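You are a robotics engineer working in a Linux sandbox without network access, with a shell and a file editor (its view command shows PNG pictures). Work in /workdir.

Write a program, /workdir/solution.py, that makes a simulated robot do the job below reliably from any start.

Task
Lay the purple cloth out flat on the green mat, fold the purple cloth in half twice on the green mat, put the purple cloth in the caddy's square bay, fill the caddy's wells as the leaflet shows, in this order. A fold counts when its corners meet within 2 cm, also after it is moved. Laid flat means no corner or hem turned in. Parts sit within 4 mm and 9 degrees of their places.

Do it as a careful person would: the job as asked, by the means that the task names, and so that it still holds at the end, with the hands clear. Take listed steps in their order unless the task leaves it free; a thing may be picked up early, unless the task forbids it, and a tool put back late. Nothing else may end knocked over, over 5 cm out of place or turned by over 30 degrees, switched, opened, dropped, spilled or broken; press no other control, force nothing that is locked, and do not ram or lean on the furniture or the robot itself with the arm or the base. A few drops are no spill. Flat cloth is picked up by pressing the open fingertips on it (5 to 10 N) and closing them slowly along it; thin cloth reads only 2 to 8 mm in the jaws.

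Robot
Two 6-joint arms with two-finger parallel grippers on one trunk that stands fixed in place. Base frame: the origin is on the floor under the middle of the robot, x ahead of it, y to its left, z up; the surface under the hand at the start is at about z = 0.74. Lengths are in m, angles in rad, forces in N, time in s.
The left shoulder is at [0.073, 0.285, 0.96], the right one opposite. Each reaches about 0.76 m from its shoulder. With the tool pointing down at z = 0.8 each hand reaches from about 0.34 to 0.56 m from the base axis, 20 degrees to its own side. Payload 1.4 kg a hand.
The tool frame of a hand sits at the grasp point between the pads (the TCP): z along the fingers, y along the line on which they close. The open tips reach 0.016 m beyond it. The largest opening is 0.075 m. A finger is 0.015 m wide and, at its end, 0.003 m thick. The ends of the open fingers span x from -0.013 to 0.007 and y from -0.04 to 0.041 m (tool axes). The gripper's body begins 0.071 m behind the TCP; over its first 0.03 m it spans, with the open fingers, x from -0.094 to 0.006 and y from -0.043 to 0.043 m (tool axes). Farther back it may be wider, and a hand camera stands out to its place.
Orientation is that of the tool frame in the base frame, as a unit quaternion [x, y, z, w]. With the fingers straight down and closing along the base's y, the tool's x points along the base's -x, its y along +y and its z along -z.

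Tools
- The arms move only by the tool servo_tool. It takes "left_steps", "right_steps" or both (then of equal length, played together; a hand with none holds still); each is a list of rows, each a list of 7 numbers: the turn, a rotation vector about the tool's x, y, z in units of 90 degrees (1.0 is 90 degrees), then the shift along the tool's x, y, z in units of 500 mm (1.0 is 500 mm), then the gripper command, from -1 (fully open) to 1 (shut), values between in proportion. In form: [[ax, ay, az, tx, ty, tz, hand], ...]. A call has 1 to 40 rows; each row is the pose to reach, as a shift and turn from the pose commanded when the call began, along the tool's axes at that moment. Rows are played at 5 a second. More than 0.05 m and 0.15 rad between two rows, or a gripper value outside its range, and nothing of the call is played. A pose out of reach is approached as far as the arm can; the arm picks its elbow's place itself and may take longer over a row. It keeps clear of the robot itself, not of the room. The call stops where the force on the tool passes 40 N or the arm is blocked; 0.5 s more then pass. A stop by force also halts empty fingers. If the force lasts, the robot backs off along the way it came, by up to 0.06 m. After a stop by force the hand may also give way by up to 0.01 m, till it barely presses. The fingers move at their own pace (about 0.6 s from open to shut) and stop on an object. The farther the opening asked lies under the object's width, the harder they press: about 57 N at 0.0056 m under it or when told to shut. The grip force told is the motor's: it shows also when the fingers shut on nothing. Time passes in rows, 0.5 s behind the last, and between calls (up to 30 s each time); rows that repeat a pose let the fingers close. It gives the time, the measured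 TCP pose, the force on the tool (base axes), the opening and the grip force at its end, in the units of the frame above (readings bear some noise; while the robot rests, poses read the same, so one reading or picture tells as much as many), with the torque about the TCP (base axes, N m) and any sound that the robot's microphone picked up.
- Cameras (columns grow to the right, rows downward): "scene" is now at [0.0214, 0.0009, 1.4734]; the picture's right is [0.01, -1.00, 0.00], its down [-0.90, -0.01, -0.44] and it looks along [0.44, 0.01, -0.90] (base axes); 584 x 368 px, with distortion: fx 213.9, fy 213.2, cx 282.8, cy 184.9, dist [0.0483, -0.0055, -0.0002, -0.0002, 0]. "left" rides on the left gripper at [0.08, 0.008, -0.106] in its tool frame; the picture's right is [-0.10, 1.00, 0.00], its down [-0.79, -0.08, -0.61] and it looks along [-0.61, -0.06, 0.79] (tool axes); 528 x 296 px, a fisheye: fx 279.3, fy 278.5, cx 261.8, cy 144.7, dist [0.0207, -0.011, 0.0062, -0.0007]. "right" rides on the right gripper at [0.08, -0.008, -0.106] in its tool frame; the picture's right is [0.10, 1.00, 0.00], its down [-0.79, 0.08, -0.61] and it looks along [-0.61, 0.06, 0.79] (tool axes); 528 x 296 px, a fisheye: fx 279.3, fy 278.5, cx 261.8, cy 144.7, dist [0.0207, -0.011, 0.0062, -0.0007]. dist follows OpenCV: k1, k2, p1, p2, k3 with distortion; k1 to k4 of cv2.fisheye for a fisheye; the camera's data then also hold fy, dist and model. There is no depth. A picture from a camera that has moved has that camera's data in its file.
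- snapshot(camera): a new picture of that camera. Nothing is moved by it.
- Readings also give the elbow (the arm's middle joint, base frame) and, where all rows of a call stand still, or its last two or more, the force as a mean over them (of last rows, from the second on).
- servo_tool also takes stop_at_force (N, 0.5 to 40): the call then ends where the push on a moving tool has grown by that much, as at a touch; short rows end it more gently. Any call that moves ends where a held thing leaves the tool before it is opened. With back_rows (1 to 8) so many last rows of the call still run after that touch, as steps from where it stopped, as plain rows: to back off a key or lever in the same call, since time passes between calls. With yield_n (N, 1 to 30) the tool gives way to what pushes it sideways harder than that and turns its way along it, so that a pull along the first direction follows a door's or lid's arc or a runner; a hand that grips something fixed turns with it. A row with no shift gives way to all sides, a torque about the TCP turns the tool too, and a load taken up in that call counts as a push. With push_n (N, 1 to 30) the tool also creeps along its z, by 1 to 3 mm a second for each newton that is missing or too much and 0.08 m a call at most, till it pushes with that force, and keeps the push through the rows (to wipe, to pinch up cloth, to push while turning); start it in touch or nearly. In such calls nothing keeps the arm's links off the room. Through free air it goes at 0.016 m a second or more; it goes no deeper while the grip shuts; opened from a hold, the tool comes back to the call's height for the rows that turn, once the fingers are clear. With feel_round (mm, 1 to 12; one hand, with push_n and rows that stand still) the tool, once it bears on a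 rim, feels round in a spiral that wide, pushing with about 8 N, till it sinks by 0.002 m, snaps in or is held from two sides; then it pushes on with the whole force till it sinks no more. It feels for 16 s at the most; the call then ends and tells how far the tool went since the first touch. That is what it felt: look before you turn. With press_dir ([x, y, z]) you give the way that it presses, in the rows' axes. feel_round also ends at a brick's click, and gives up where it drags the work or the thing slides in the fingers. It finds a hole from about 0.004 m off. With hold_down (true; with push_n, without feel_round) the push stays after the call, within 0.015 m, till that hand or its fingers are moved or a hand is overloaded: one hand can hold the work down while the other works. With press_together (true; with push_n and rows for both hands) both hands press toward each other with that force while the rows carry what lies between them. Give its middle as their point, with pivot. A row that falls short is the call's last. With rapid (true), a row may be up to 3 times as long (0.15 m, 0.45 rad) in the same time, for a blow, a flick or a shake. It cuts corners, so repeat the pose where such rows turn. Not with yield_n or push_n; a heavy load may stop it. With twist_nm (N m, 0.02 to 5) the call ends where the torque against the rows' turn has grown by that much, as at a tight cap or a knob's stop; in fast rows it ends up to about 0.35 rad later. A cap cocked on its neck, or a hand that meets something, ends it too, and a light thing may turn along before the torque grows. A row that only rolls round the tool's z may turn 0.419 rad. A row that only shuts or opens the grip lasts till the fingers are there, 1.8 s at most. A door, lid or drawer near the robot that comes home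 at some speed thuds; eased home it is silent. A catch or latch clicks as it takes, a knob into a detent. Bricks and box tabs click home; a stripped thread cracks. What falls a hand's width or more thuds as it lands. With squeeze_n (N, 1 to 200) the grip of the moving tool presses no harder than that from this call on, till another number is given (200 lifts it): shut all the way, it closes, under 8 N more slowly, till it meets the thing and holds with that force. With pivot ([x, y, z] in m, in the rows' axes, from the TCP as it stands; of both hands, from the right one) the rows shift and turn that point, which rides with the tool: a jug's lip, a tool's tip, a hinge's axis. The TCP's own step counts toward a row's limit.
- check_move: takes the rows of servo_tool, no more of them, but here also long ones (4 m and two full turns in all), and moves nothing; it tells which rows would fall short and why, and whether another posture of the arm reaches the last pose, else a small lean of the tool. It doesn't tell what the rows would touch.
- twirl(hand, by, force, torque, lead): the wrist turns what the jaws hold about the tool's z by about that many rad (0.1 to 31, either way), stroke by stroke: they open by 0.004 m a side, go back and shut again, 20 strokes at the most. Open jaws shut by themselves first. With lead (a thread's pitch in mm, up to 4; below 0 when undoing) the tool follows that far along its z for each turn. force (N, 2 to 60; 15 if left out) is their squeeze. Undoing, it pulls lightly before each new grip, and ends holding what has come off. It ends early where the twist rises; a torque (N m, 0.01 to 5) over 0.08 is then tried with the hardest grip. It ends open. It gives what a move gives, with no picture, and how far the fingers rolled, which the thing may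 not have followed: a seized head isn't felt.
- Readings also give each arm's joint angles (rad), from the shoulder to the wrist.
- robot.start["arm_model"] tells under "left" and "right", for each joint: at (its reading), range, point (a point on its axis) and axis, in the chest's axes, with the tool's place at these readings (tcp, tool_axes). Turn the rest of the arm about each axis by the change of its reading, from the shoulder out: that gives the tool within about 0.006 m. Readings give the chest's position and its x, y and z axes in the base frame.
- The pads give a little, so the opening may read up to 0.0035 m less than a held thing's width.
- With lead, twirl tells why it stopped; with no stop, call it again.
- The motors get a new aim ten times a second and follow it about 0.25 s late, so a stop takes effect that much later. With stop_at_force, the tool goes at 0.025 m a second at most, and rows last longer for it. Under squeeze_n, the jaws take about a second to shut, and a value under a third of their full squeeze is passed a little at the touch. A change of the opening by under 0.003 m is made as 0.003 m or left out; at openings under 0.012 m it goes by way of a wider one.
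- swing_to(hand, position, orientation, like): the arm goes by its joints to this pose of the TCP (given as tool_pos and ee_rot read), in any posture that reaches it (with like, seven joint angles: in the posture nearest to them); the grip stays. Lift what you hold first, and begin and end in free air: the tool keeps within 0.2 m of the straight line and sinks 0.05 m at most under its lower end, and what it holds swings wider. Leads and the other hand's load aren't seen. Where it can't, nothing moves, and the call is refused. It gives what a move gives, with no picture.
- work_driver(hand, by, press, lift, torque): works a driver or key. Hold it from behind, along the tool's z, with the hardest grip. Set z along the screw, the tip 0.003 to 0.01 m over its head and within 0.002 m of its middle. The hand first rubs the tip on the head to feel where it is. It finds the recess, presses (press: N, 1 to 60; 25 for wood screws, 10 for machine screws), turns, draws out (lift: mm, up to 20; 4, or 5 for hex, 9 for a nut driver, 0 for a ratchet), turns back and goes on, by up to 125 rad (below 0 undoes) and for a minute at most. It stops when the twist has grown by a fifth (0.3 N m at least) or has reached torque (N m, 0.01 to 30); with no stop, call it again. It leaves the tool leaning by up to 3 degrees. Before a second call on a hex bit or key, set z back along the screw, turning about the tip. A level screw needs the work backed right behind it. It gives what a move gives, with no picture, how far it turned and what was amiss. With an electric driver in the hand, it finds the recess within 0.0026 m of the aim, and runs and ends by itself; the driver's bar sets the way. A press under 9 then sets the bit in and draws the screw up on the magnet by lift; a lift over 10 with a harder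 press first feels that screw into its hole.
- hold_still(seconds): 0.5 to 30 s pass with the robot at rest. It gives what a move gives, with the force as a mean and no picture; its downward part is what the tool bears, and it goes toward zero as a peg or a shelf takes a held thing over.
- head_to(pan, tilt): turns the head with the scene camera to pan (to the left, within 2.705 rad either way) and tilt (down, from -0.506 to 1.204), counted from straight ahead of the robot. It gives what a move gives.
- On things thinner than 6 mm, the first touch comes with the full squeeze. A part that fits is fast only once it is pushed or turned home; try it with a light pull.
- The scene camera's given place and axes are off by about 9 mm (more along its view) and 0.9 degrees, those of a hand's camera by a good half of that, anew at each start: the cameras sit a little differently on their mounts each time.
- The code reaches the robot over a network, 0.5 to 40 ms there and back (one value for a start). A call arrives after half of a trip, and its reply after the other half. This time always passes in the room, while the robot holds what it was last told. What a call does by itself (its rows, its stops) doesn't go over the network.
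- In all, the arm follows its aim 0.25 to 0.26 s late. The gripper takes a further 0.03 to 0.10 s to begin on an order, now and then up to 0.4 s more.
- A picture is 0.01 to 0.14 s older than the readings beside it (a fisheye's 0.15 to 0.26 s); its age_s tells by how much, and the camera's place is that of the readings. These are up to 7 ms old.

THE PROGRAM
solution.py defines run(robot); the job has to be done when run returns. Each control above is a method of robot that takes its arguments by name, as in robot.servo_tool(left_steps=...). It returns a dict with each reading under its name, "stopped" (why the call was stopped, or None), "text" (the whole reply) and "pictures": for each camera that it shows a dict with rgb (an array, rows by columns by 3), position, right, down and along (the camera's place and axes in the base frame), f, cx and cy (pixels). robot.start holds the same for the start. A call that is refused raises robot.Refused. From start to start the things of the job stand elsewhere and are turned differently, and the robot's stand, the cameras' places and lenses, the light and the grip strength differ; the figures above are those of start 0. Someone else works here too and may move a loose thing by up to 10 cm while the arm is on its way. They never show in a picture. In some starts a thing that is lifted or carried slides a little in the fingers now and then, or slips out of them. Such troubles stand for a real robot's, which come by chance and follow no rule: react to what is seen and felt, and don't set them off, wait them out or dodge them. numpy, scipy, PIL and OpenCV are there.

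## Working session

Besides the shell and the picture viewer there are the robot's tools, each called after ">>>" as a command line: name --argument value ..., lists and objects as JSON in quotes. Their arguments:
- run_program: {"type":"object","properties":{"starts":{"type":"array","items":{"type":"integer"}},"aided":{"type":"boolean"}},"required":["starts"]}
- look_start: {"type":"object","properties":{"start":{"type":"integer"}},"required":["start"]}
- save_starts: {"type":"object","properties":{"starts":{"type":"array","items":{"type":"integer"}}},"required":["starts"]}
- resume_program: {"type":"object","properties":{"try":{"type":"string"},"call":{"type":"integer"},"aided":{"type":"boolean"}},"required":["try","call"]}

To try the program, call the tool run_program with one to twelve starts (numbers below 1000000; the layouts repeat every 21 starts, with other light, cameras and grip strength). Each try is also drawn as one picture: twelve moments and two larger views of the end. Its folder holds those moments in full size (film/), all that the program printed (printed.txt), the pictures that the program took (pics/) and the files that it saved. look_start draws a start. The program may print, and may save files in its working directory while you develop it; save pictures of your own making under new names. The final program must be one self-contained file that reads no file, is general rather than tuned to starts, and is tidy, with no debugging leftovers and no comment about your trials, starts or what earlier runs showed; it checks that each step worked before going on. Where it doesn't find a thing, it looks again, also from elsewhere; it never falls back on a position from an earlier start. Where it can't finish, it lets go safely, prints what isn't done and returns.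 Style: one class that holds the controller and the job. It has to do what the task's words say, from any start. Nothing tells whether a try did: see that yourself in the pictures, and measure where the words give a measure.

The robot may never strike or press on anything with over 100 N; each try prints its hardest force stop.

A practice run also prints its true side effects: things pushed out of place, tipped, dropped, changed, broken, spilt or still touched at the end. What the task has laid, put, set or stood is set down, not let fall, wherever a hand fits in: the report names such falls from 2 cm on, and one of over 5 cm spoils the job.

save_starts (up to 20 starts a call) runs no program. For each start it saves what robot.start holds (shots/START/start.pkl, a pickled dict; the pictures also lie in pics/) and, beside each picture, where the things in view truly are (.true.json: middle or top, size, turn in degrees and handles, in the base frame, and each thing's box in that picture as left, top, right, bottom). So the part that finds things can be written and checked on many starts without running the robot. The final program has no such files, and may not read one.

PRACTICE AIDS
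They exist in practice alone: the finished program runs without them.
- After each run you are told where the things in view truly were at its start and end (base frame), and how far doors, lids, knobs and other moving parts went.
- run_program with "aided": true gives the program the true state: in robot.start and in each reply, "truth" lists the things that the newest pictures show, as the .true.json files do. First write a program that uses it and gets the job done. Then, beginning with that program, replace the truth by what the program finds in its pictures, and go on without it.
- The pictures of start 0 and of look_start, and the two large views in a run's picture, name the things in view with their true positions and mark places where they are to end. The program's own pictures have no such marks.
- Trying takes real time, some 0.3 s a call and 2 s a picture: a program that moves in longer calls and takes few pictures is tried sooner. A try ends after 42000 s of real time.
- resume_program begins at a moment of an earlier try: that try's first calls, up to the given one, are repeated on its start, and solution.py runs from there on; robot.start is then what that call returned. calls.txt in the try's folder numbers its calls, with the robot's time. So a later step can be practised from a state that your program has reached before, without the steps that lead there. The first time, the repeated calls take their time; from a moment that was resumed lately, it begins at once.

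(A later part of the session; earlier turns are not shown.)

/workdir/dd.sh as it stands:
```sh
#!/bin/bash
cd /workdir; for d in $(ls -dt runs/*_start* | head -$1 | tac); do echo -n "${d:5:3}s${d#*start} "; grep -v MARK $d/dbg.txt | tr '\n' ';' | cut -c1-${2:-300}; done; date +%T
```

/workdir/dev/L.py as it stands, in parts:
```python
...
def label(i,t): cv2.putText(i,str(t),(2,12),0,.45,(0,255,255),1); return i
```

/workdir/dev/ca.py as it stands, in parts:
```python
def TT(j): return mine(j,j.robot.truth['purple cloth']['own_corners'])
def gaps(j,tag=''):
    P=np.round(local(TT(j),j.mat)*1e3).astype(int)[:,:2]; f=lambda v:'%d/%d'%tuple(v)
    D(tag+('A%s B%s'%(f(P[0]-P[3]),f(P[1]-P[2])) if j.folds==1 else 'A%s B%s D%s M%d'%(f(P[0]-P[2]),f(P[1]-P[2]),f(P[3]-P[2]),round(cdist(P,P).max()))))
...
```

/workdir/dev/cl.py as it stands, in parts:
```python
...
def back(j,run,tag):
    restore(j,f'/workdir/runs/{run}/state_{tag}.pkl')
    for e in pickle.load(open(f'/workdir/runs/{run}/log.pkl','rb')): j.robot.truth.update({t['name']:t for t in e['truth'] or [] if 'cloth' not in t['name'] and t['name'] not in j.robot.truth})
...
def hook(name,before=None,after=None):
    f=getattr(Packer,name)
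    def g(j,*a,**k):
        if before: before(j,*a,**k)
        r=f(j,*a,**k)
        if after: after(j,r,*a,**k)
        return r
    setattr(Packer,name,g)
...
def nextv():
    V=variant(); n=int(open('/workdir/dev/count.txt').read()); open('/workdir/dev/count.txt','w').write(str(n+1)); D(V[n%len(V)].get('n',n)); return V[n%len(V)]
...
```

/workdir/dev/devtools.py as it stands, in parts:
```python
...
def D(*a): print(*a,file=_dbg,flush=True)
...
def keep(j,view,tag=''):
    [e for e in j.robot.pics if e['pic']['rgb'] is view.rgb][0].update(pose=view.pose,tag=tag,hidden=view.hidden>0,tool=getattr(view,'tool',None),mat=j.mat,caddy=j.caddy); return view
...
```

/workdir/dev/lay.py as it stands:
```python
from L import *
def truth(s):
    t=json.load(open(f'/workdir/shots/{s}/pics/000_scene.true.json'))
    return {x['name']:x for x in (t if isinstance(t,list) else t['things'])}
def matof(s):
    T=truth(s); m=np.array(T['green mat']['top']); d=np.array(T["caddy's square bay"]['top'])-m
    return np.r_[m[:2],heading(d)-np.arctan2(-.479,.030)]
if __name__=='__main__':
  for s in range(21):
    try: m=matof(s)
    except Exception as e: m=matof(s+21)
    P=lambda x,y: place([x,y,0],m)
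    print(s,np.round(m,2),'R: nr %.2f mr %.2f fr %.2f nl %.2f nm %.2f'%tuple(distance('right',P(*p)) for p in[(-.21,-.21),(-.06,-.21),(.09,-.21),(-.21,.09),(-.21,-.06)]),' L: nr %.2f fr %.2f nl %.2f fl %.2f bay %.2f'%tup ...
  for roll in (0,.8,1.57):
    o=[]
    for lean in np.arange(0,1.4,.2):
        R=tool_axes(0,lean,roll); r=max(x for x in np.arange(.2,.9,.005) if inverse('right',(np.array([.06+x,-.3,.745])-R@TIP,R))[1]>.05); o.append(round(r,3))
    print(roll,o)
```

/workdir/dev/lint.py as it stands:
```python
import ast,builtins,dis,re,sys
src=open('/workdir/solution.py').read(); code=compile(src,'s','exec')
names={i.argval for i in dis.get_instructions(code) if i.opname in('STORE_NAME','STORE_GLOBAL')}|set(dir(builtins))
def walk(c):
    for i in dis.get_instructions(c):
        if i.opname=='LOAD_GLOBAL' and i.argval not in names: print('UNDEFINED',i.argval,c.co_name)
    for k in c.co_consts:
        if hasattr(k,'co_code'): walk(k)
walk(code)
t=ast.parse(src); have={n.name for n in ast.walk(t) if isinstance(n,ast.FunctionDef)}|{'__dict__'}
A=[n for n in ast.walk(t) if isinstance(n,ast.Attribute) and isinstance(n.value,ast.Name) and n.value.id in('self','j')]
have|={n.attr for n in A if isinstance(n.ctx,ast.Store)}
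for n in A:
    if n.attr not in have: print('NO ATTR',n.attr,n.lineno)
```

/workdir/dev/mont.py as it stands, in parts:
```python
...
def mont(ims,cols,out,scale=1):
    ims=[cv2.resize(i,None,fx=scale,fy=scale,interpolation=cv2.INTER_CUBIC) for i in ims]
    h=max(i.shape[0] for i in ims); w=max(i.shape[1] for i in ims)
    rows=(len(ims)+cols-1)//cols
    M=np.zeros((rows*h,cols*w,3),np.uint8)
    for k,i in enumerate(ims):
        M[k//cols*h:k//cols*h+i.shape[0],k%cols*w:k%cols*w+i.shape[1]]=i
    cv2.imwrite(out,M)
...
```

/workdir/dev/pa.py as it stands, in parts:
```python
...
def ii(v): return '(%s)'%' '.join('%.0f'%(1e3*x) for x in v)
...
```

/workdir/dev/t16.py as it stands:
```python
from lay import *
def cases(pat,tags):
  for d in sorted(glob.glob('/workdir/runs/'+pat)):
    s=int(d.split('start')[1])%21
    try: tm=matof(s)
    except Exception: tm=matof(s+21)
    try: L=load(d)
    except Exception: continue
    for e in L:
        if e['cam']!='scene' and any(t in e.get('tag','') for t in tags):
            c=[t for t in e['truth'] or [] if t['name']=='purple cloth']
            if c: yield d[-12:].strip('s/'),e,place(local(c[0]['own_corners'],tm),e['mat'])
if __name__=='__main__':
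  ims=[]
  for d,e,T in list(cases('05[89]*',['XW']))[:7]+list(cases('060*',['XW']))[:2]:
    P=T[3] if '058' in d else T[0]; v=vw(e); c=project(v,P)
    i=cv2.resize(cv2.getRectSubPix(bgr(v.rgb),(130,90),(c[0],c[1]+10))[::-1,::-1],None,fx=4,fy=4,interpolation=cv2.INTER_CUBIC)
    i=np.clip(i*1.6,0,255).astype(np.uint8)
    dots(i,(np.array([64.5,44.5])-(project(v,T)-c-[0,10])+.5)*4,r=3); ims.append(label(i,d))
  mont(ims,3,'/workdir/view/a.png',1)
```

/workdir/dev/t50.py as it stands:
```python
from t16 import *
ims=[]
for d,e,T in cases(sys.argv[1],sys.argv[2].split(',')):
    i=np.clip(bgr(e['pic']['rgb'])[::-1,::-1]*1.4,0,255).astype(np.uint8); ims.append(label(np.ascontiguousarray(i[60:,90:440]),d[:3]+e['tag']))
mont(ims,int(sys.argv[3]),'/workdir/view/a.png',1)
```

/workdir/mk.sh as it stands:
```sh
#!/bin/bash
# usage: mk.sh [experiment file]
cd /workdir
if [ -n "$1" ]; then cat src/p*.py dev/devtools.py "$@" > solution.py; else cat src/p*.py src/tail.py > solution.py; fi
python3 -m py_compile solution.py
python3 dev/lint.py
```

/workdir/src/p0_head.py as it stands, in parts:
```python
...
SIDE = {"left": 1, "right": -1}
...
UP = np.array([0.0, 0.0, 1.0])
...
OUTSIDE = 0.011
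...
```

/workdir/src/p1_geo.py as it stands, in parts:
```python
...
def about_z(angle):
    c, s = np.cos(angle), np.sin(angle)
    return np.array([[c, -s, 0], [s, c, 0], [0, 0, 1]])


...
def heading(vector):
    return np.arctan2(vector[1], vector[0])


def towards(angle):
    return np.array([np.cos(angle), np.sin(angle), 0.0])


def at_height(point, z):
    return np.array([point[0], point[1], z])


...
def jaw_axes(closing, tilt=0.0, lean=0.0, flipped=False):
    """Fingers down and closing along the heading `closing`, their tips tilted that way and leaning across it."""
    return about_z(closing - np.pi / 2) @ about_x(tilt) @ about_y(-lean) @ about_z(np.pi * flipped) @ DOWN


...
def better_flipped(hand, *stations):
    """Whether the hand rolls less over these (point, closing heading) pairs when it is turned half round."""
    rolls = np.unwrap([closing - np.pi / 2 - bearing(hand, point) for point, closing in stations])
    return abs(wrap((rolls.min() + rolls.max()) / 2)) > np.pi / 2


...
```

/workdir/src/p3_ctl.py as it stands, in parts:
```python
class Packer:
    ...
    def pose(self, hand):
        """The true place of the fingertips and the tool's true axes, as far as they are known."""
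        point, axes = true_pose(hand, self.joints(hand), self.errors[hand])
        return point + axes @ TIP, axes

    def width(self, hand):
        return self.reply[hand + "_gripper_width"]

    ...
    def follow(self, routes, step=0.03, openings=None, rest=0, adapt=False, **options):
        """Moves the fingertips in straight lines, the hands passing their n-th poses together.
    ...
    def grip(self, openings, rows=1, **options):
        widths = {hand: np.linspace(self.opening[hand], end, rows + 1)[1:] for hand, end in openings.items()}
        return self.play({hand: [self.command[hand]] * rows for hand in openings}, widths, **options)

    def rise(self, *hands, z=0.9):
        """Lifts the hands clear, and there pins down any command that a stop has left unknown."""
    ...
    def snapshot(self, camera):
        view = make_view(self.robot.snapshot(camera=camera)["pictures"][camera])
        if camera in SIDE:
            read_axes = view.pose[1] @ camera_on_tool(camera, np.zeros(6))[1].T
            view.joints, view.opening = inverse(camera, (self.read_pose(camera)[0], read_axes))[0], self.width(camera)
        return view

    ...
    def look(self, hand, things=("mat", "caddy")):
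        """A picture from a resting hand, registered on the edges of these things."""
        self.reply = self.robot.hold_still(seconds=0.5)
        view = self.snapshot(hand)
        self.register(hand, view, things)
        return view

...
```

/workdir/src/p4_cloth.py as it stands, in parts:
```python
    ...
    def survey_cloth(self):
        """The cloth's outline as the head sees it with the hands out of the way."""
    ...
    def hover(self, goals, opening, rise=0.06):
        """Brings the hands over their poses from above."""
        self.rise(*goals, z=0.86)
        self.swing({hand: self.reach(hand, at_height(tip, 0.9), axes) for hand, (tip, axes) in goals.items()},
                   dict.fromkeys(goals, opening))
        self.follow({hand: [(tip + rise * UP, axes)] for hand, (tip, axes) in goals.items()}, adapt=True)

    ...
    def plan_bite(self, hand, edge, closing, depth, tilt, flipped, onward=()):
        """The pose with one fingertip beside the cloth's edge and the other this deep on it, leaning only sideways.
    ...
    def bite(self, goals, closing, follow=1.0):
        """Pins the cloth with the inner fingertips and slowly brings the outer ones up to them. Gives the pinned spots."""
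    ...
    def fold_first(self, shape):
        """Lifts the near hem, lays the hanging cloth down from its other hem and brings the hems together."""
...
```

>>> run_program --starts '[54,55,56,57,59,61,62,63,66,68,70,72]' --aided true

```text
start 54: the program ran to its end; ended at 334 s after 191 calls; force stops 0; side effects: none; picture: runs/099_start54/film.png
truly, at the start (base frame, m): purple cloth middle [0.425, -0.22, 0.749], its own corners [[0.515, -0.279, 0.762], [0.247, -0.174, 0.766], [0.303, -0.184, 0.748], [0.593, -0.188, 0.743]], 43% lying open; green mat top [0.481, 0.069, 0.741], turned -91.0 degrees; caddy's square bay top [0.502, -0.41, 0.745], turned -91.0 degrees; wax tin middle [0.354, -0.432, 0.76], turned -89.0 degrees; chrome paste tin middle [0.328, -0.62, 0.76], turned 100.0 degrees; alloy polish bottle middle [0.352, -0.337, 0.782], turned -26.0 degrees; touch-up paint bottle middle [0.353, -0.501, 0.77], turned -58.0 degrees; visor spray bottle middle [0.258, -0.597, 0.785], turned 107.0 degrees; saddle soap bottle middle [0.259, -0.447, 0.78], turned 88.0 degrees; spoke brush middle [0.245, -0.385, 0.777], turned -16.0 degrees; caddy middle [0.501, -0.471, 0.755], turned -91.0 degrees
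truly, at the end (base frame, m):

start 55: the program ran to its end; ended at 296 s after 164 calls; force stops 0; side effects: none; picture: runs/099_start55/film.png
truly, at the start (base frame, m): purple cloth middle [0.466, -0.228, 0.749], its own corners [[0.565, -0.271, 0.762], [0.284, -0.21, 0.766], [0.341, -0.211, 0.748], [0.628, -0.17, 0.744]], 42% lying open; green mat top [0.499, 0.062, 0.741], turned -82.0 degrees; caddy's square bay top [0.593, -0.408, 0.745], turned -82.0 degrees; wax tin middle [0.367, -0.499, 0.76], turned 136.0 degrees; chrome paste tin middle [0.439, -0.627, 0.76], turned 69.0 degrees; alloy polish bottle middle [0.345, -0.366, 0.782], turned -81.0 degrees; touch-up paint bottle middle [0.451, -0.516, 0.77], turned -21.0 degrees; visor spray bottle middle [0.41, -0.563, 0.785], turned -87.0 degrees; saddle soap bottle middle [0.43, -0.404, 0.78], turned 171.0 degrees; spoke brush middle [0.334, -0.569, 0.777], turned 102.0 degrees
truly, at the end (base frame, m):

start 56: the program ran to its end; ended at 623 s after 348 calls; force stops 0; side effects: none; picture: runs/099_start56/film.png
truly, at the start (base frame, m): purple cloth middle [0.511, 0.047, 0.749], its own corners [[0.604, -0.008, 0.762], [0.332, 0.086, 0.766], [0.388, 0.079, 0.748], [0.678, 0.085, 0.743]], 43% lying open; green mat top [0.557, 0.338, 0.741], turned -89.0 degrees; caddy's square bay top [0.596, -0.14, 0.745], turned -89.0 degrees; wax tin middle [0.418, -0.08, 0.76], turned -17.0 degrees; chrome paste tin middle [0.442, -0.241, 0.76], turned 85.0 degrees; alloy polish bottle middle [0.447, -0.323, 0.782], turned -72.0 degrees; touch-up paint bottle middle [0.341, -0.212, 0.77], turned 87.0 degrees; visor spray bottle middle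 [0.353, -0.359, 0.785], turned 80.0 degrees; saddle soap bottle middle [0.401, -0.165, 0.78], turned -20.0 degrees; spoke brush middle [0.331, -0.023, 0.777], turned 53.0 degrees; caddy middle [0.597, -0.201, 0.755], turned -89.0 degrees
truly, at the end (base frame, m):

start 57: the program ran to its end; ended at 323 s after 189 calls; force stops 0; side effects: none; picture: runs/099_start57/film.png
truly, at the start (base frame, m): purple cloth middle [0.52, 0.054, 0.749], its own corners [[0.604, -0.013, 0.762], [0.348, 0.118, 0.766], [0.402, 0.103, 0.748], [0.69, 0.069, 0.743]], 43% lying open; green mat top [0.606, 0.336, 0.741], turned -97.0 degrees; caddy's square bay top [0.577, -0.143, 0.745], turned -97.0 degrees; wax tin middle [0.334, -0.17, 0.76], turned -175.0 degrees; chrome paste tin middle [0.393, -0.343, 0.76], turned -31.0 degrees; alloy polish bottle middle [0.401, -0.262, 0.782], turned 119.0 degrees; touch-up paint bottle middle [0.326, -0.303, 0.77], turned -99.0 degrees; visor spray bottle middle [0.313, -0.243, 0.785], turned 140.0 degrees; saddle soap bottle middle [0.358, -0.074, 0.78], turned 42.0 degrees; spoke brush middle [0.417, -0.145, 0.777], turned -44.0 degrees; caddy middle [0.57, -0.203, 0.755], turned -97.0 degrees
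truly, at the end (base frame, m):

start 59: the program ran to its end; ended at 642 s after 337 calls; force stops 0; side effects: none; picture: runs/099_start59/film.png
truly, at the start (base frame, m): purple cloth middle [0.489, 0.094, 0.749], its own corners [[0.573, 0.027, 0.762], [0.317, 0.157, 0.766], [0.371, 0.142, 0.748], [0.659, 0.109, 0.743]], 43% lying open; green mat top [0.574, 0.376, 0.741], turned -97.0 degrees; caddy's square bay top [0.547, -0.103, 0.745], turned -97.0 degrees; wax tin middle [0.394, -0.046, 0.76], turned 115.0 degrees; chrome paste tin middle [0.305, -0.215, 0.76], turned 105.0 degrees; alloy polish bottle middle [0.362, -0.145, 0.782], turned 16.0 degrees; touch-up paint bottle middle [0.297, -0.124, 0.77], turned 53.0 degrees; visor spray bottle middle [0.376, -0.301, 0.785], turned -156.0 degrees; saddle soap bottle middle [0.306, -0.041, 0.78], turned -69.0 degrees; spoke brush middle [0.387, -0.24, 0.777], turned -69.0 degrees; caddy middle [0.54, -0.163, 0.755], turned -97.0 degrees
truly, at the end (base frame, m):

start 61: the program ran to its end; ended at 398 s after 228 calls; force stops 0; side effects: none; picture: runs/099_start61/film.png
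truly, at the start (base frame, m): purple cloth middle [0.477, 0.059, 0.749], its own corners [[0.584, 0.065, 0.762], [0.306, -0.009, 0.766], [0.357, 0.016, 0.748], [0.594, 0.184, 0.743]], 43% lying open; green mat top [0.352, 0.326, 0.741], turned -55.0 degrees; caddy's square bay top [0.651, -0.049, 0.745], turned -55.0 degrees; wax tin middle [0.549, -0.165, 0.76], turned -64.0 degrees; chrome paste tin middle [0.569, -0.356, 0.76], turned 127.0 degrees; alloy polish bottle middle [0.506, -0.255, 0.782], turned -2.0 degrees; touch-up paint bottle middle [0.423, -0.13, 0.77], turned 67.0 degrees; visor spray bottle middle [0.578, -0.227, 0.785], turned 84.0 degrees; saddle soap bottle middle [0.474, -0.201, 0.78], turned 53.0 degrees; spoke brush middle [0.474, -0.079, 0.777], turned 132.0 degrees
truly, at the end (base frame, m):

start 62: the program ran to its end; ended at 289 s after 161 calls; force stops 0; side effects: none; picture: runs/099_start62/film.png
truly, at the start (base frame, m): purple cloth middle [0.516, -0.191, 0.749], its own corners [[0.617, -0.229, 0.762], [0.333, -0.183, 0.766], [0.389, -0.181, 0.748], [0.674, -0.124, 0.743]], 43% lying open; green mat top [0.511, 0.104, 0.741], turned -79.0 degrees; caddy's square bay top [0.631, -0.36, 0.745], turned -79.0 degrees; wax tin middle [0.493, -0.434, 0.76], turned -71.0 degrees; chrome paste tin middle [0.487, -0.528, 0.76], turned -114.0 degrees; alloy polish bottle middle [0.471, -0.35, 0.782], turned 72.0 degrees; touch-up paint bottle middle [0.429, -0.458, 0.77], turned 133.0 degrees; visor spray bottle middle [0.402, -0.535, 0.785], turned 51.0 degrees; saddle soap bottle middle [0.359, -0.311, 0.78], turned 93.0 degrees; spoke brush middle [0.479, -0.604, 0.777], turned 114.0 degrees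; caddy middle [0.643, -0.42, 0.755], turned -79.0 degrees
truly, at the end (base frame, m):

start 63: the program ran to its end; ended at 295 s after 162 calls; force stops 0; side effects: none; picture: runs/099_start63/film.png
truly, at the start (base frame, m): purple cloth middle [0.394, -0.103, 0.749], its own corners [[0.497, -0.137, 0.762], [0.211, -0.103, 0.766], [0.267, -0.099, 0.748], [0.549, -0.03, 0.743]], 43% lying open; green mat top [0.376, 0.191, 0.741], turned -77.0 degrees; caddy's square bay top [0.517, -0.268, 0.745], turned -77.0 degrees; wax tin middle [0.316, -0.39, 0.76], turned 96.0 degrees; chrome paste tin middle [0.383, -0.455, 0.76], turned -109.0 degrees; alloy polish bottle middle [0.378, -0.337, 0.782], turned -143.0 degrees; touch-up paint bottle middle [0.245, -0.412, 0.77], turned -130.0 degrees; visor spray bottle middle [0.303, -0.475, 0.785], turned 6.0 degrees; saddle soap bottle middle [0.279, -0.329, 0.78], turned 141.0 degrees; spoke brush middle [0.241, -0.201, 0.777], turned -31.0 degrees; caddy middle [0.531, -0.327, 0.755], turned -77.0 degrees
truly, at the end (base frame, m):

start 66: the program ran to its end; ended at 316 s after 182 calls; force stops 0; side effects: none; picture: runs/099_start66/film.png
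truly, at the start (base frame, m): purple cloth middle [0.547, 0.027, 0.749], its own corners [[0.631, -0.041, 0.762], [0.375, 0.091, 0.766], [0.43, 0.075, 0.748], [0.718, 0.041, 0.743]], 43% lying open; green mat top [0.633, 0.309, 0.741], turned -97.0 degrees; caddy's square bay top [0.605, -0.17, 0.745], turned -97.0 degrees; wax tin middle [0.457, -0.186, 0.76], turned -97.0 degrees; chrome paste tin middle [0.376, -0.358, 0.76], turned -109.0 degrees; alloy polish bottle middle [0.419, -0.284, 0.782], turned -168.0 degrees; touch-up paint bottle middle [0.451, -0.083, 0.77], turned -45.0 degrees; visor spray bottle middle [0.367, -0.117, 0.785], turned 2.0 degrees; saddle soap bottle middle [0.354, -0.186, 0.78], turned 33.0 degrees; spoke brush middle [0.329, -0.271, 0.777], turned 82.0 degrees; caddy middle [0.598, -0.231, 0.755], turned -97.0 degrees
truly, at the end (base frame, m):

start 68: the program ran to its end; ended at 385 s after 235 calls; force stops 0; side effects: none; picture: runs/099_start68/film.png
truly, at the start (base frame, m): purple cloth middle [0.496, 0.03, 0.749], its own corners [[0.598, -0.005, 0.762], [0.313, 0.033, 0.766], [0.369, 0.037, 0.748], [0.652, 0.101, 0.743]], 43% lying open; green mat top [0.483, 0.324, 0.741], turned -77.0 degrees; caddy's square bay top [0.617, -0.136, 0.745], turned -77.0 degrees; wax tin middle [0.435, -0.325, 0.76], turned 78.0 degrees; chrome paste tin middle [0.519, -0.397, 0.76], turned 119.0 degrees; alloy polish bottle middle [0.332, -0.085, 0.782], turned -128.0 degrees; touch-up paint bottle middle [0.457, -0.171, 0.77], turned 120.0 degrees; visor spray bottle middle [0.402, -0.161, 0.785], turned -155.0 degrees; saddle soap bottle middle [0.453, -0.089, 0.78], turned -150.0 degrees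; spoke brush middle [0.43, -0.229, 0.777], turned -91.0 degrees
truly, at the end (base frame, m):

start 70: the program ran to its end; ended at 378 s after 214 calls; force stops 0; side effects: none; picture: runs/099_start70/film.png
truly, at the start (base frame, m): purple cloth middle [0.459, 0.081, 0.749], its own corners [[0.562, 0.047, 0.762], [0.276, 0.081, 0.766], [0.332, 0.086, 0.748], [0.614, 0.154, 0.743]], 43% lying open; green mat top [0.442, 0.375, 0.741], turned -77.0 degrees; caddy's square bay top [0.582, -0.084, 0.745], turned -77.0 degrees; wax tin middle [0.43, -0.119, 0.76], turned -78.0 degrees; chrome paste tin middle [0.496, -0.331, 0.76], turned -81.0 degrees; alloy polish bottle middle [0.392, -0.057, 0.782], turned 8.0 degrees; touch-up paint bottle middle [0.318, -0.111, 0.77], turned 51.0 degrees; visor spray bottle middle [0.422, -0.281, 0.785], turned -30.0 degrees; saddle soap bottle middle [0.37, -0.153, 0.78], turned 107.0 degrees; spoke brush middle [0.39, -0.361, 0.777], turned -106.0 degrees; caddy middle [0.596, -0.143, 0.755], turned -77.0 degrees
truly, at the end (base frame, m):

start 72: the program ran to its end; ended at 690 s after 375 calls; force stops 0; side effects: none; picture: runs/099_start72/film.png
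truly, at the start (base frame, m): purple cloth middle [0.444, 0.077, 0.749], its own corners [[0.552, 0.077, 0.762], [0.27, 0.02, 0.766], [0.322, 0.042, 0.748], [0.568, 0.195, 0.743]], 43% lying open; green mat top [0.335, 0.351, 0.741], turned -58.0 degrees; caddy's square bay top [0.612, -0.041, 0.745], turned -58.0 degrees; wax tin middle [0.456, -0.142, 0.76], turned 160.0 degrees; chrome paste tin middle [0.543, -0.28, 0.76], turned -63.0 degrees; alloy polish bottle middle [0.486, -0.214, 0.782], turned 154.0 degrees; touch-up paint bottle middle [0.546, -0.206, 0.77], turned -146.0 degrees; visor spray bottle middle [0.487, -0.337, 0.785], turned -43.0 degrees; saddle soap bottle middle [0.374, -0.101, 0.78], turned -163.0 degrees; spoke brush middle [0.415, -0.217, 0.777], turned 168.0 degrees
truly, at the end (base frame, m):
```

```bash
cd /workdir && sed -i 's/grep -v MARK/grep -v "MARK\\|^cad"/' dd.sh && ./dd.sh 12 420
```

```text
099s55 @76 open 1.0 s289;@104 A0/10 B0/7;@135 A20/15 B3/4 D11/-7 M25;r-0.4;@156 A4/8 B1/-1 D9/-9 M18;C(-82 73) top 0.78;
099s62 @77 open 1.0 s296;@106 A-23/9 B-4/6;@131 A5/18 B-2/0 D18/4 M20;r-0.5;@153 A6/17 B0/0 D15/0 M19;C(-89 62) top 0.78;
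099s63 @75 open 0.99 s285;@104 A-24/9 B-1/8;@130 A11/20 B-1/8 D21/6 M23;r-0.4;@154 A6/11 B0/5 D13/1 M14;C(-89 61) top 0.777;
099s54 @75 open 0.96 s280;!82  l:meet the other ar;!83  l:meet the other ar;!84  l:meet the other ar;!89 6l held thing left too;the cloth slipped out of the fingers;@102 open 1.0 s286;!115 7r held thing left too;@133 A-31/12 B-8/10;@161 A-5/12 B-8/5 D18/6 M26;r-0.2;@183 A-7/0 B-4/4 D15/-6 M23;C(-82 70) top 0.778;
099s57 @78 open 0.99 s287;@112 A-12/9 B-7/5;@140 A29/27 B-7/6 D-1/13 M42;l-0.3;@159 A26/26 B-9/0 D-5/5 M44;r-0.4;@181 A-13/12 B-13/-12 D-17/-6 M24;C(-74 61) top 0.779;
099s66 @74 open 0.99 s290;!89 5l held thing left too;@107 A-12/4 B2/3;@130 A10/26 B3/2 D11/-4 M30;l-0.4;@151 A10/16 B4/-7 D14/-13 M29;r-0.6;@174 A2/4 B0/-16 D15/-23 M30;C(-88 66) top 0.801;
099s61 @78 open 0.97 s283;pull1(44 -19);@90 open 0.96 s284 NOTFLAT;pull1(12 -5);@108 open 0.93 s278 NOTFLAT;@139 A6/9 B-5/6;@164 A20/32 B-2/3 D0/0 M38;l-0.1;@183 A20/31 B-2/1 D-2/-2 M40;the right hand has no pose with enough room;@191 A20/31 B-2/1 D-2/-2 M40;the right hand has no pose with enough room;@199 A20/31 B-2/1 D-2/-2 M40;the right hand has no pose with enough room;@207 A20/31 B-2/1 D-2/-2 M40;the right hand has no 
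099s70 @77 open 0.97 s263 NOTFLAT;pull1(-14 23);@94 open 0.93 s268 NOTFLAT;pull-1(-8 -15);@107 open 0.93 s277 NOTFLAT;@143 open 1.0 s293 NOTFLAT;pull-1(-8 -2);@159 open 0.99 s286 NOTFLAT;pull1(0 16);@174 open 0.97 s279 NOTFLAT;EXC Trouble('the cloth could not be laid flat') ['experiment:2061', 'pack_cloth:1599', 'lay_flat:1595'];
099s68 !57  r:meet the other ar;@80 open 0.97 s259 NOTFLAT;pull1(-18 30);@98 open 0.95 s265;!118 7r held thing left too;@135 A-12/10 B2/9;the fingers missed a layer of the cloth;@162 A-43/-11 B3/7;@189 A12/26 B4/6 D17/12 M29;l-0.2;@207 A9/15 B2/3 D17/1 M17;r-0.5;@227 A-3/4 B-1/0 D8/-10 M18;C(-83 62) top 0.782;
099s56 @75 open 0.99 s291;!90 5l held thing left too;the cloth slipped out of the fingers;the right hand missed its corner of the cloth;the right hand missed its corner of the cloth;the right hand missed its corner of the cloth;the right hand missed its corner of the cloth;the right hand missed its corner of the cloth;the right hand missed its corner of the cloth;the right hand missed its corner of the cloth;EXC Trouble('th
099s59 @78 open 0.97 s283;!97 6l held thing left too;a corner of the cloth is not where it was expected;the right hand missed its corner of the cloth;the right hand missed its corner of the cloth;the right hand missed its corner of the cloth;the right hand missed its corner of the cloth;the right hand missed its corner of the cloth;@320 open 0.99 s289 NOTFLAT;pull1(10 4);EXC Trouble('the cloth could not be laid flat') ['exp
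099s72 !14  l:meet the robot's ;@79 open 0.96 s284;pull1(58 -20);@93 open 0.93 s273 NOTFLAT;pull1(20 -7);@107 open 0.9 s267 NOTFLAT;!124 6r held thing left too;a corner of the cloth is not where it was expected;the right hand missed its corner of the cloth;a corner of the cloth is not where it was expected;@241 open 0.83 s188 NOTFLAT;the right hand missed its corner of the cloth;@273 open 0.84 s175 NOTFLAT;the right hand mi
12:02:52
```

```bash
cd /workdir && cat > dev/e47.py <<'E'
K={'right':0,'left':1}
def shot(j,tag):
    for h in SIDE: v=j.snapshot(h); v.hidden=np.zeros(1); keep(j,v,'XB'+tag+h[0])
    return TT(j)
def rv(j,d): return ii(d@about_z(j.mat[2]))
def held(j,tag):
    T=shot(j,tag); D(tag,*[h[0]+rv(j,T[K[h]]-j.pose(h)[0])+'w%.1f'%(1e3*j.width(h)) for h in SIDE])
def _b0(j,g,*a): j.T0=TT(j)
def _b1(j,r,g,*a): D('pin',*[h[0]+rv(j,(r[h]-j.T0[K[h]])[:2])+'l%.1f'%g[h][1][2,0] for h in g]); held(j,'b')
hook('bite',_b0,_b1)
def _ch(j,r,hold,f,st,*a):
    if st[-1][1]==1.05: held(j,'up')
    if st[-1][1]<.77: held(j,'dn'); T=TT(j); D('hem',rv(j,(at_height(f,0)-at_height(T[2:].mean(0),0))),*[h[0]+rv(j,j.pose(h)[0]-r[h]) for h in SIDE])
hook('carry_hem',after=_ch)
rv=lambda j,d: ii((at_height(d,d[2] if len(d)>2 else 0)@about_z(j.mat[2]))[:len(d)])
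def experiment(j):
    V=nextv(); back(j,*V['at']); globals().update(V.get('g',{})); j.fold_first(j.survey_cloth()); shot(j,'o'); gaps(j); j.rise(*SIDE); j.snapshot('left'); gaps(j)
E
cat > dev/variant.txt <<'E'
[dict(at=('099_start56','75')),dict(at=('099_start62','77'))]
E
echo 0 > dev/count.txt; ./mk.sh dev/cl.py dev/pa.py dev/ca.py dev/e47.py; sed -n 80,92p runs/099_start56/calls.txt | tr '\n' ';'
```

```text
80 157.1 s hold_still;81 157.1 s snapshot;82 158.7 s servo_tool;83 159.4 s servo_tool;84 160.2 s servo_tool;85 161.1 s servo_tool;86 161.9 s servo_tool;87 162.6 s servo_tool;88 163.4 s servo_tool;89 164.1 s servo_tool;90 166.4 s servo_tool;91 172.0 s servo_tool;92 173.9 s servo_tool;
```

>>> resume_program --try "099_start56" --call 75 --aided true

```text
start 56: the program ran to its end; ended at 203 s after 47 calls; force stops 0; side effects: none; picture: runs/100_start56/film.png
truly, at the start (base frame, m): purple cloth middle [0.511, 0.047, 0.749], its own corners [[0.604, -0.008, 0.762], [0.332, 0.086, 0.766], [0.388, 0.079, 0.748], [0.678, 0.085, 0.743]], 43% lying open; green mat top [0.557, 0.338, 0.741], turned -89.0 degrees; caddy's square bay top [0.596, -0.14, 0.745], turned -89.0 degrees; wax tin middle [0.418, -0.08, 0.76], turned -17.0 degrees; chrome paste tin middle [0.442, -0.241, 0.76], turned 85.0 degrees; alloy polish bottle middle [0.447, -0.323, 0.782], turned -72.0 degrees; touch-up paint bottle middle [0.341, -0.212, 0.77], turned 87.0 degrees; visor spray bottle middle [0.353, -0.359, 0.785], turned 80.0 degrees; saddle soap bottle middle [0.401, -0.165, 0.78], turned -20.0 degrees; spoke brush middle [0.331, -0.023, 0.777], turned 53.0 degrees; caddy middle [0.597, -0.201, 0.755], turned -89.0 degrees
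truly, at the end (base frame, m):
```

>>> resume_program --try "099_start62" --call 77 --aided true

```text
start 62: the program ran to its end; ended at 206 s after 46 calls; force stops 0; side effects: none; picture: runs/101_start62/film.png
truly, at the start (base frame, m): purple cloth middle [0.516, -0.191, 0.749], its own corners [[0.617, -0.229, 0.762], [0.333, -0.183, 0.766], [0.389, -0.181, 0.748], [0.674, -0.124, 0.743]], 43% lying open; green mat top [0.511, 0.104, 0.741], turned -79.0 degrees; caddy's square bay top [0.631, -0.36, 0.745], turned -79.0 degrees; wax tin middle [0.493, -0.434, 0.76], turned -71.0 degrees; chrome paste tin middle [0.487, -0.528, 0.76], turned -114.0 degrees; alloy polish bottle middle [0.471, -0.35, 0.782], turned 72.0 degrees; touch-up paint bottle middle [0.429, -0.458, 0.77], turned 133.0 degrees; visor spray bottle middle [0.402, -0.535, 0.785], turned 51.0 degrees; saddle soap bottle middle [0.359, -0.311, 0.78], turned 93.0 degrees; spoke brush middle [0.479, -0.604, 0.777], turned 114.0 degrees; caddy middle [0.643, -0.42, 0.755], turned -79.0 degrees
truly, at the end (base frame, m):
```

```bash
cd /workdir && ./dd.sh 2 500; cd dev; python3 t50.py '10[01]_start*' XBb,XBup,XBdn,XBo 6
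```

```text
100s56 0;@2 open 0.99 s291;!17 6l held thing left too;pin l(24 -11)l0.0 r(21 15)l-0.3;b l(-0 10 5)w1.1 r(1 -22 6)w2.5;up l(-2 11 6)w1.1 r(-6 -19 2)w2.5;dn l(-2 9 5)w1.1 r(-3 -20 11)w2.5;hem (-10 11 0) l(-3 -4 -6) r(-1 9 -3);A-5/14 B2/12;A-8/14 B2/12;
101s62 1;@2 open 1.0 s296;!16 5l held thing left too;pin l(25 -11)l-0.0 r(22 15)l0.0;b l(-2 15 5)w2.8 r(1 -9 1)w4.6;up l(-0 13 3)w2.4 r(-1 -8 1)w3.8;dn l(-3 13 4)w2.4 r(1 -9 2)w3.8;hem (-10 10 0) l(1 -3 -4) r(-0 3 -1);A7/11 B-1/6;A-16/10 B-1/6;
12:22:18
```

View /workdir/view/a.png

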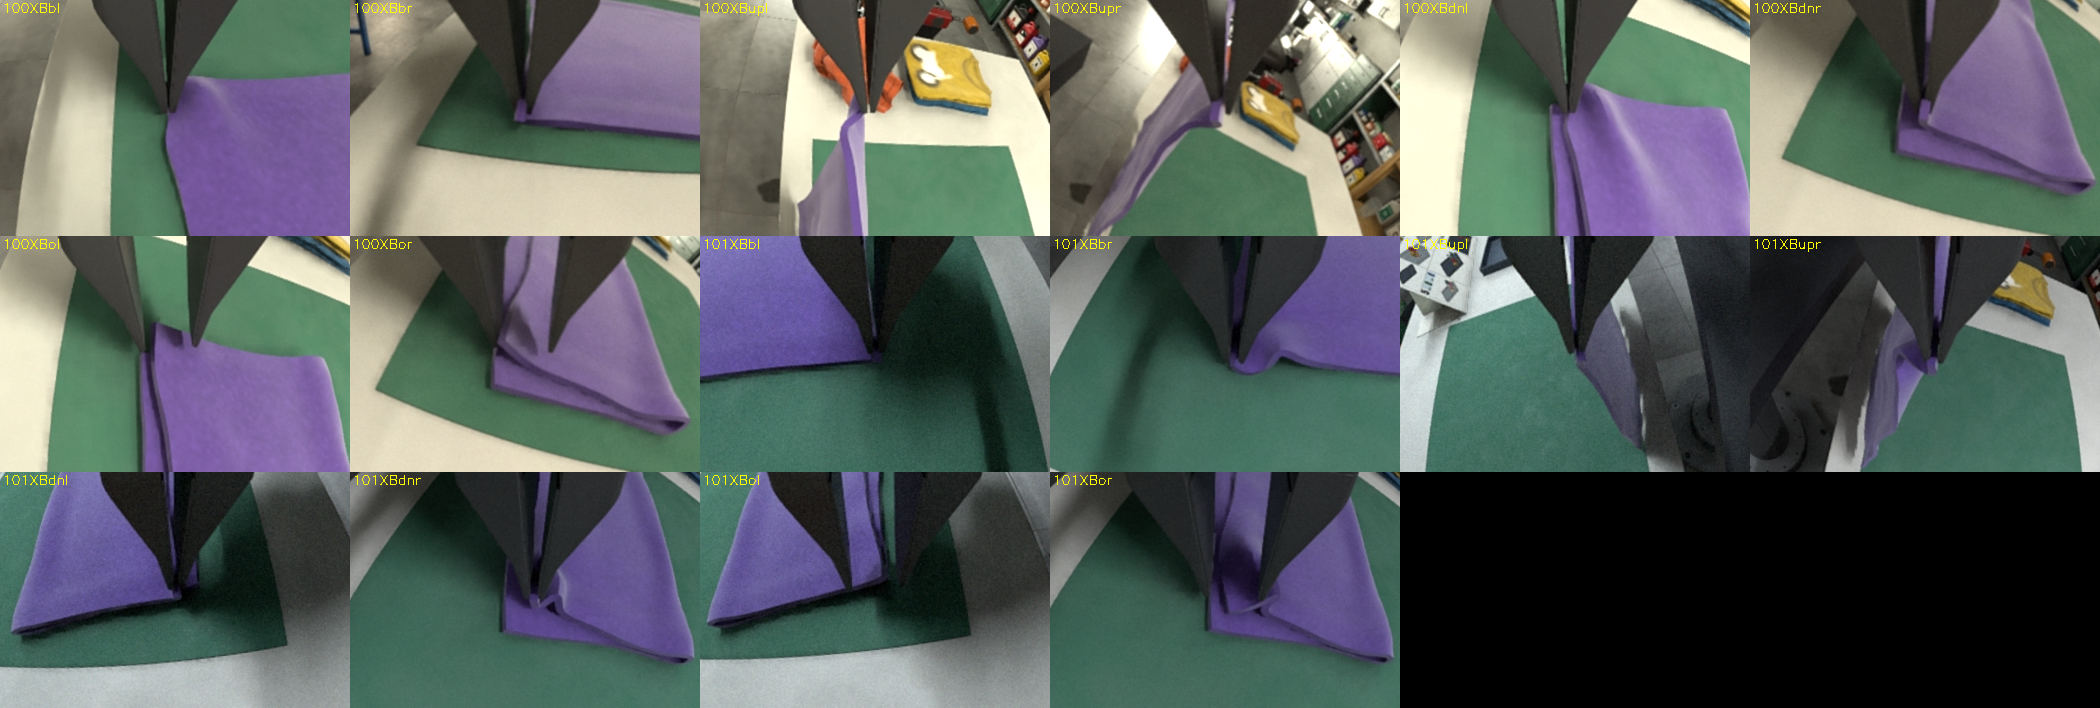

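```bash
cd /workdir && grep -h "land" runs/04[5-9]*/dbg.txt runs/05*/dbg.txt | cut -c1-120 | head -60; grep -l "land" dev/e*.py
```

```text
d19 l13 | l pin 19 -13 w2.2 land 13 -2 | r pin 19 13 w2.2 land 20 16
d19 l28 | l pin 20 -28 w2.2 land 14 -23 | r pin 18 27 w3.6 land 11 33
d15 l13 | l pin 14 -13 w2.2 land 11 -9 | r pin 13 14 w2.9 land -3 18
d23 l28 | l pin 23 -27 w2.2 land 15 -26 | r pin 24 28 w5.0 land 37 22
d19 l40 | l pin 17 -39 w1.8 land 13 -39 | r pin 20 41 w1.4 land 28 28
d19 l13 | l pin 18 -13 w2.2 land 11 -14 | r pin 18 11 w2.9 land 17 9
d19 l28 | l pin 20 -28 w2.9 land 15 -28 | r pin 20 29 w6.8 land 18 25
d15 l28 | l pin 14 -28 w2.2 land 23 -28 | r pin 14 28 w0.0 land 24 23
d32 l28 | l pin 31 -28 w2.5 land 25 -23 | r pin 31 27 w3.6 land 21 33
d23 l40 | l pin 22 -40 w3.6 land 17 -37 | r pin 23 40 w2.5 land 19 43
d20 l40 | l pin 17 -27 w0.0 land 17 -24 | r pin 18 31 w1.8 land 14 30
d20 l40 | l pin 35 -31 w0.0 land 135 -26 | r pin 21 33 w0.0 land 114 29
d20 l13 | l pin 18 -12 w2.3 land 18 -5 | r pin 20 12 w4.4 land -12 7
d20 l13 | l pin 19 -12 w2.8 land 16 -9 | r pin 22 13 w4.8 land 29 12
d20 l55 | l pin 37 -20 w0.0 land 137 -18 | r pin 45 33 w0.0 land 144 31
d20 l5 | l pin 19 -4 w2.3 land 18 -3 | r pin 20 5 w4.4 land 35 0
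d20 l40 | l pin 18 -40 w1.8 land 52 -55 | r pin 19 42 w0.0 land 108 13
d20 l40 | l pin 20 -39 w0.0 land 143 63 | r pin 18 39 w3.0 land -37 62
d20 l40 | l pin 19 -40 w0.0 land 34 -38 | r pin 19 40 w0.0 land 36 32
d20 l40 | l pin 20 -39 w2.2 land 12 -38 | r pin 20 43 w2.2 land 17 40
d20 l13 | l pin 20 -12 w2.9 land 16 -8 | r pin 17 12 w2.0 land 12 10
d20 l13 | l pin 21 -12 w2.2 land 14 -10 | r pin 15 9 w2.5 land 14 12
d20 l55 | l pin 19 -55 w2.8 land 39 -52 | r pin 17 57 w0.6 land 44 45
d20 l5 | l pin 20 -5 w2.5 land 12 -3 | r pin 16 4 w2.9 land 10 4
dev/e32.py
```

```bash
cd /workdir && cat > dev/e48.py <<'E'
K={'right':0,'left':1}
def shot(j,tag):
    for h in SIDE: v=j.snapshot(h); v.hidden=np.zeros(1); keep(j,v,'XB'+tag+h[0])
    return TT(j)
rv=lambda j,d: ii((at_height(d,d[2] if len(d)>2 else 0)@about_z(j.mat[2]))[:len(d)])
def experiment(j):
    V=nextv(); back(j,*V['at']); j.survey_cloth(); T=H=TT(j); yaw=heading(H[1]-H[0])-np.pi/2; w=towards(yaw); lat=towards(yaw+np.pi/2)
    fl={h:better_flipped(h,(H[K[h]],yaw)) for h in SIDE}
    for n,(dep,tilt,fol,l) in enumerate(V['ops']):
        g=lambda:{h:j.plan_bite(h,T[K[h]]-s*l/1e3*lat,yaw,dep/1e3,tilt,fl[h])[0] for h,s in SIDE.items()}
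        if n==0: j.hover(g(),.04); [j.look(h) for h in SIDE]
        j.grip({h:dep/1e3+OUTSIDE for h in SIDE}); p=j.bite(g(),yaw,fol)
        j.follow({h:[(j.pose(h)[0]+.04*UP,jaw_axes(yaw,.4,0,fl[h]))] for h in SIDE},.02,rest=1,adapt=True); U=shot(j,'%d'%n)
        o={h:'p%.0f w%.1f %s'%(1e3*(p[h]-T[K[h]])@w,1e3*j.width(h),rv(j,U[K[h]]-j.pose(h)[0])) for h in SIDE}
        e={h:at_height(H[K[h]]+.012*w-s*l/1e3*lat,.752) for h,s in SIDE.items()}
        j.follow({h:[(e[h]+.02*UP-.008*w,jaw_axes(yaw,.7,0,fl[h])),(e[h],jaw_axes(yaw,.7,0,fl[h]))] for h in SIDE},.015,adapt=True); j.grip({h:.025 for h in SIDE},2); t={h:j.pose(h) for h in SIDE}
        j.follow({h:[(t[h][0]-.04*t[h][1][:,2],t[h][1]),(t[h][0]+.05*UP,g()[h][1])] for h in SIDE},.015,adapt=True); [j.look(h) for h in SIDE]; T=TT(j)
        D(dep,tilt,fol,l,*['| '+o[h]+' L'+rv(j,(t[h][0]-T[K[h]])[:2]) for h in SIDE])
E
cat > dev/variant.txt <<'E'
[dict(at=('099_start62','77'),ops=[(14,.1,1,12),(20,.1,1,12),(28,.1,1,12),(36,.1,1,12),(20,.3,1,12),(28,.3,1,12),(20,.1,1,25),(28,.1,1,25),(28,.2,1,5)])]
E
echo 0 > dev/count.txt; ./mk.sh dev/cl.py dev/pa.py dev/ca.py dev/e48.py; cat > dev/t53.py <<'E'
from t16 import *
ims=[]
for d,e,T in cases(sys.argv[1],sys.argv[2].split(',')):
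    i=bgr(e['pic']['rgb'])[::-1,::-1][115:215,215:315]; i=np.clip((i/255.)**.6*290,0,255).astype(np.uint8); ims.append(label(cv2.resize(i,None,fx=2,fy=2,interpolation=cv2.INTER_CUBIC),e['tag'][2:]))
mont(ims,int(sys.argv[3]),'/workdir/view/a.png',1)
E
```

```text
(no output)
```

>>> resume_program --try "099_start62" --call 77 --aided true

```text
start 62: the program ran to its end; ended at 347 s after 190 calls; force stops 2, the hardest at 40 N; side effects: none; picture: runs/102_start62/film.png
truly, at the start (base frame, m): purple cloth middle [0.516, -0.191, 0.749], its own corners [[0.617, -0.229, 0.762], [0.333, -0.183, 0.766], [0.389, -0.181, 0.748], [0.674, -0.124, 0.743]], 43% lying open; green mat top [0.511, 0.104, 0.741], turned -79.0 degrees; caddy's square bay top [0.631, -0.36, 0.745], turned -79.0 degrees; wax tin middle [0.493, -0.434, 0.76], turned -71.0 degrees; chrome paste tin middle [0.487, -0.528, 0.76], turned -114.0 degrees; alloy polish bottle middle [0.471, -0.35, 0.782], turned 72.0 degrees; touch-up paint bottle middle [0.429, -0.458, 0.77], turned 133.0 degrees; visor spray bottle middle [0.402, -0.535, 0.785], turned 51.0 degrees; saddle soap bottle middle [0.359, -0.311, 0.78], turned 93.0 degrees; spoke brush middle [0.479, -0.604, 0.777], turned 114.0 degrees; caddy middle [0.643, -0.42, 0.755], turned -79.0 degrees
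truly, at the end (base frame, m):
```

```bash
cd /workdir && cat runs/102*/dbg.txt; cd dev; python3 t53.py '102_*' XB 6
```

```text
0
@2 open 1.0 s296
!18 4r held thing left too
14 0.1 1 12 | p13 w0.3 (-2 11 4) L(15 -16) | p12 w0.0 (-13 -6 -38) L(21 6)
20 0.1 1 12 | p17 w2.8 (-6 10 12) L(25 -11) | p18 w2.4 (-3 -18 9) L(30 11)
28 0.1 1 12 | p25 w2.4 (-7 12 13) L(27 -11) | p27 w2.4 (-2 -13 4) L(30 12)
36 0.1 1 12 | p36 w2.4 (-10 4 23) L(40 -10) | p34 w3.2 (-8 -12 18) L(49 10)
!100 6r held thing left too
20 0.3 1 12 | p17 w0.0 (-7 9 -39) L(44 -10) | p16 w3.2 (2 -11 -4) L(59 8)
!114 3l force on tool passe
28 0.3 1 12 | p25 w2.4 (0 8 -2) L(47 -4) | p24 w2.4 (-0 -10 1) L(61 15)
!127 7l arm was blocked (ar
!128  r:meet the other ar
!129  l:meet the other ar r:meet the other ar
!133  r:meet the other ar
!139  l:the arm can't tak
20 0.1 1 25 | p20 w2.8 (-4 23 -1) L(45 -17) | p27 w4.6 (-5 -11 11) L(4 0)
!150 3l force on tool passe
!157 4r held thing left too
28 0.1 1 25 | p28 w4.9 (-8 22 4) L(44 -25) | p30 w0.0 (-69 -47 -23) L(71 25)
28 0.2 1 5 | p26 w2.1 (-5 -2 12) L(45 -2) | p25 w2.8 (-1 -0 3) L(66 5)
MARK end 182 t 335
```

View /workdir/view/a.png

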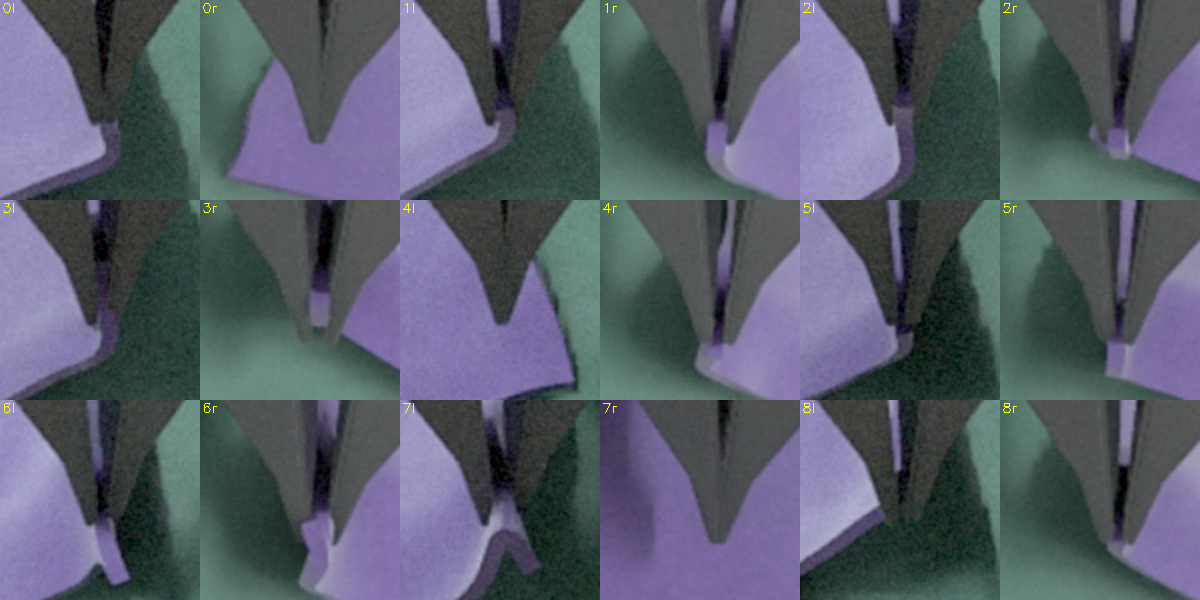

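```bash
cd /workdir && cat > dev/variant.txt <<'E'
[dict(at=('099_start61','139'),**v) for v in (
dict(n='lowfin',lat=.075,path=((0.08,0.065,0.1),(0.31,0.118,-.05),(0.53,0.125,-.4),(0.72,0.085,-0.8),(.86,0.04,-1),(.95,0.022,-1.1),(1.04,.018,-1.1))),
dict(n='lowarc',lat=.075,path=((0.1,0.05,0),(0.3,0.075,-.4),(0.55,0.075,-.8),(0.8,0.055,-1.1),(1.04,.018,-1.1))),
dict(n='l60',lat=.06,path=((0.08,0.065,0.1),(0.31,0.118,-.1),(0.55,0.134,-.5),(0.82,0.103,-0.9),(1.0,0.057,-1.1),(1.04,0.018,-1.1))),
dict(n='d24',lat=.075,dep=.024,more=-.006,path=((0.08,0.065,0.1),(0.31,0.118,-.1),(0.55,0.134,-.5),(0.82,0.103,-0.9),(1.0,0.057,-1.1),(1.04,0.018,-1.1))),
)]
E
echo 0 > dev/count.txt; ./mk.sh dev/cl.py dev/pa.py dev/ca.py dev/e44.py
```

```text
(no output)
```

>>> resume_program --try "099_start61" --call 139 --aided true

```text
start 61: the program ran to its end; ended at 253 s after 6 calls; force stops 0; side effects: none; picture: runs/103_start61/film.png
truly, at the start (base frame, m): purple cloth middle [0.477, 0.059, 0.749], its own corners [[0.584, 0.065, 0.762], [0.306, -0.009, 0.766], [0.357, 0.016, 0.748], [0.594, 0.184, 0.743]], 43% lying open; green mat top [0.352, 0.326, 0.741], turned -55.0 degrees; caddy's square bay top [0.651, -0.049, 0.745], turned -55.0 degrees; wax tin middle [0.549, -0.165, 0.76], turned -64.0 degrees; chrome paste tin middle [0.569, -0.356, 0.76], turned 127.0 degrees; alloy polish bottle middle [0.506, -0.255, 0.782], turned -2.0 degrees; touch-up paint bottle middle [0.423, -0.13, 0.77], turned 67.0 degrees; visor spray bottle middle [0.578, -0.227, 0.785], turned 84.0 degrees; saddle soap bottle middle [0.474, -0.201, 0.78], turned 53.0 degrees; spoke brush middle [0.474, -0.079, 0.777], turned 132.0 degrees
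truly, at the end (base frame, m):
```

>>> resume_program --try "099_start61" --call 139 --aided true

```text
start 61: the program ran to its end; ended at 253 s after 6 calls; force stops 0; side effects: none; picture: runs/104_start61/film.png
truly, at the start (base frame, m): purple cloth middle [0.477, 0.059, 0.749], its own corners [[0.584, 0.065, 0.762], [0.306, -0.009, 0.766], [0.357, 0.016, 0.748], [0.594, 0.184, 0.743]], 43% lying open; green mat top [0.352, 0.326, 0.741], turned -55.0 degrees; caddy's square bay top [0.651, -0.049, 0.745], turned -55.0 degrees; wax tin middle [0.549, -0.165, 0.76], turned -64.0 degrees; chrome paste tin middle [0.569, -0.356, 0.76], turned 127.0 degrees; alloy polish bottle middle [0.506, -0.255, 0.782], turned -2.0 degrees; touch-up paint bottle middle [0.423, -0.13, 0.77], turned 67.0 degrees; visor spray bottle middle [0.578, -0.227, 0.785], turned 84.0 degrees; saddle soap bottle middle [0.474, -0.201, 0.78], turned 53.0 degrees; spoke brush middle [0.474, -0.079, 0.777], turned 132.0 degrees
truly, at the end (base frame, m):
```

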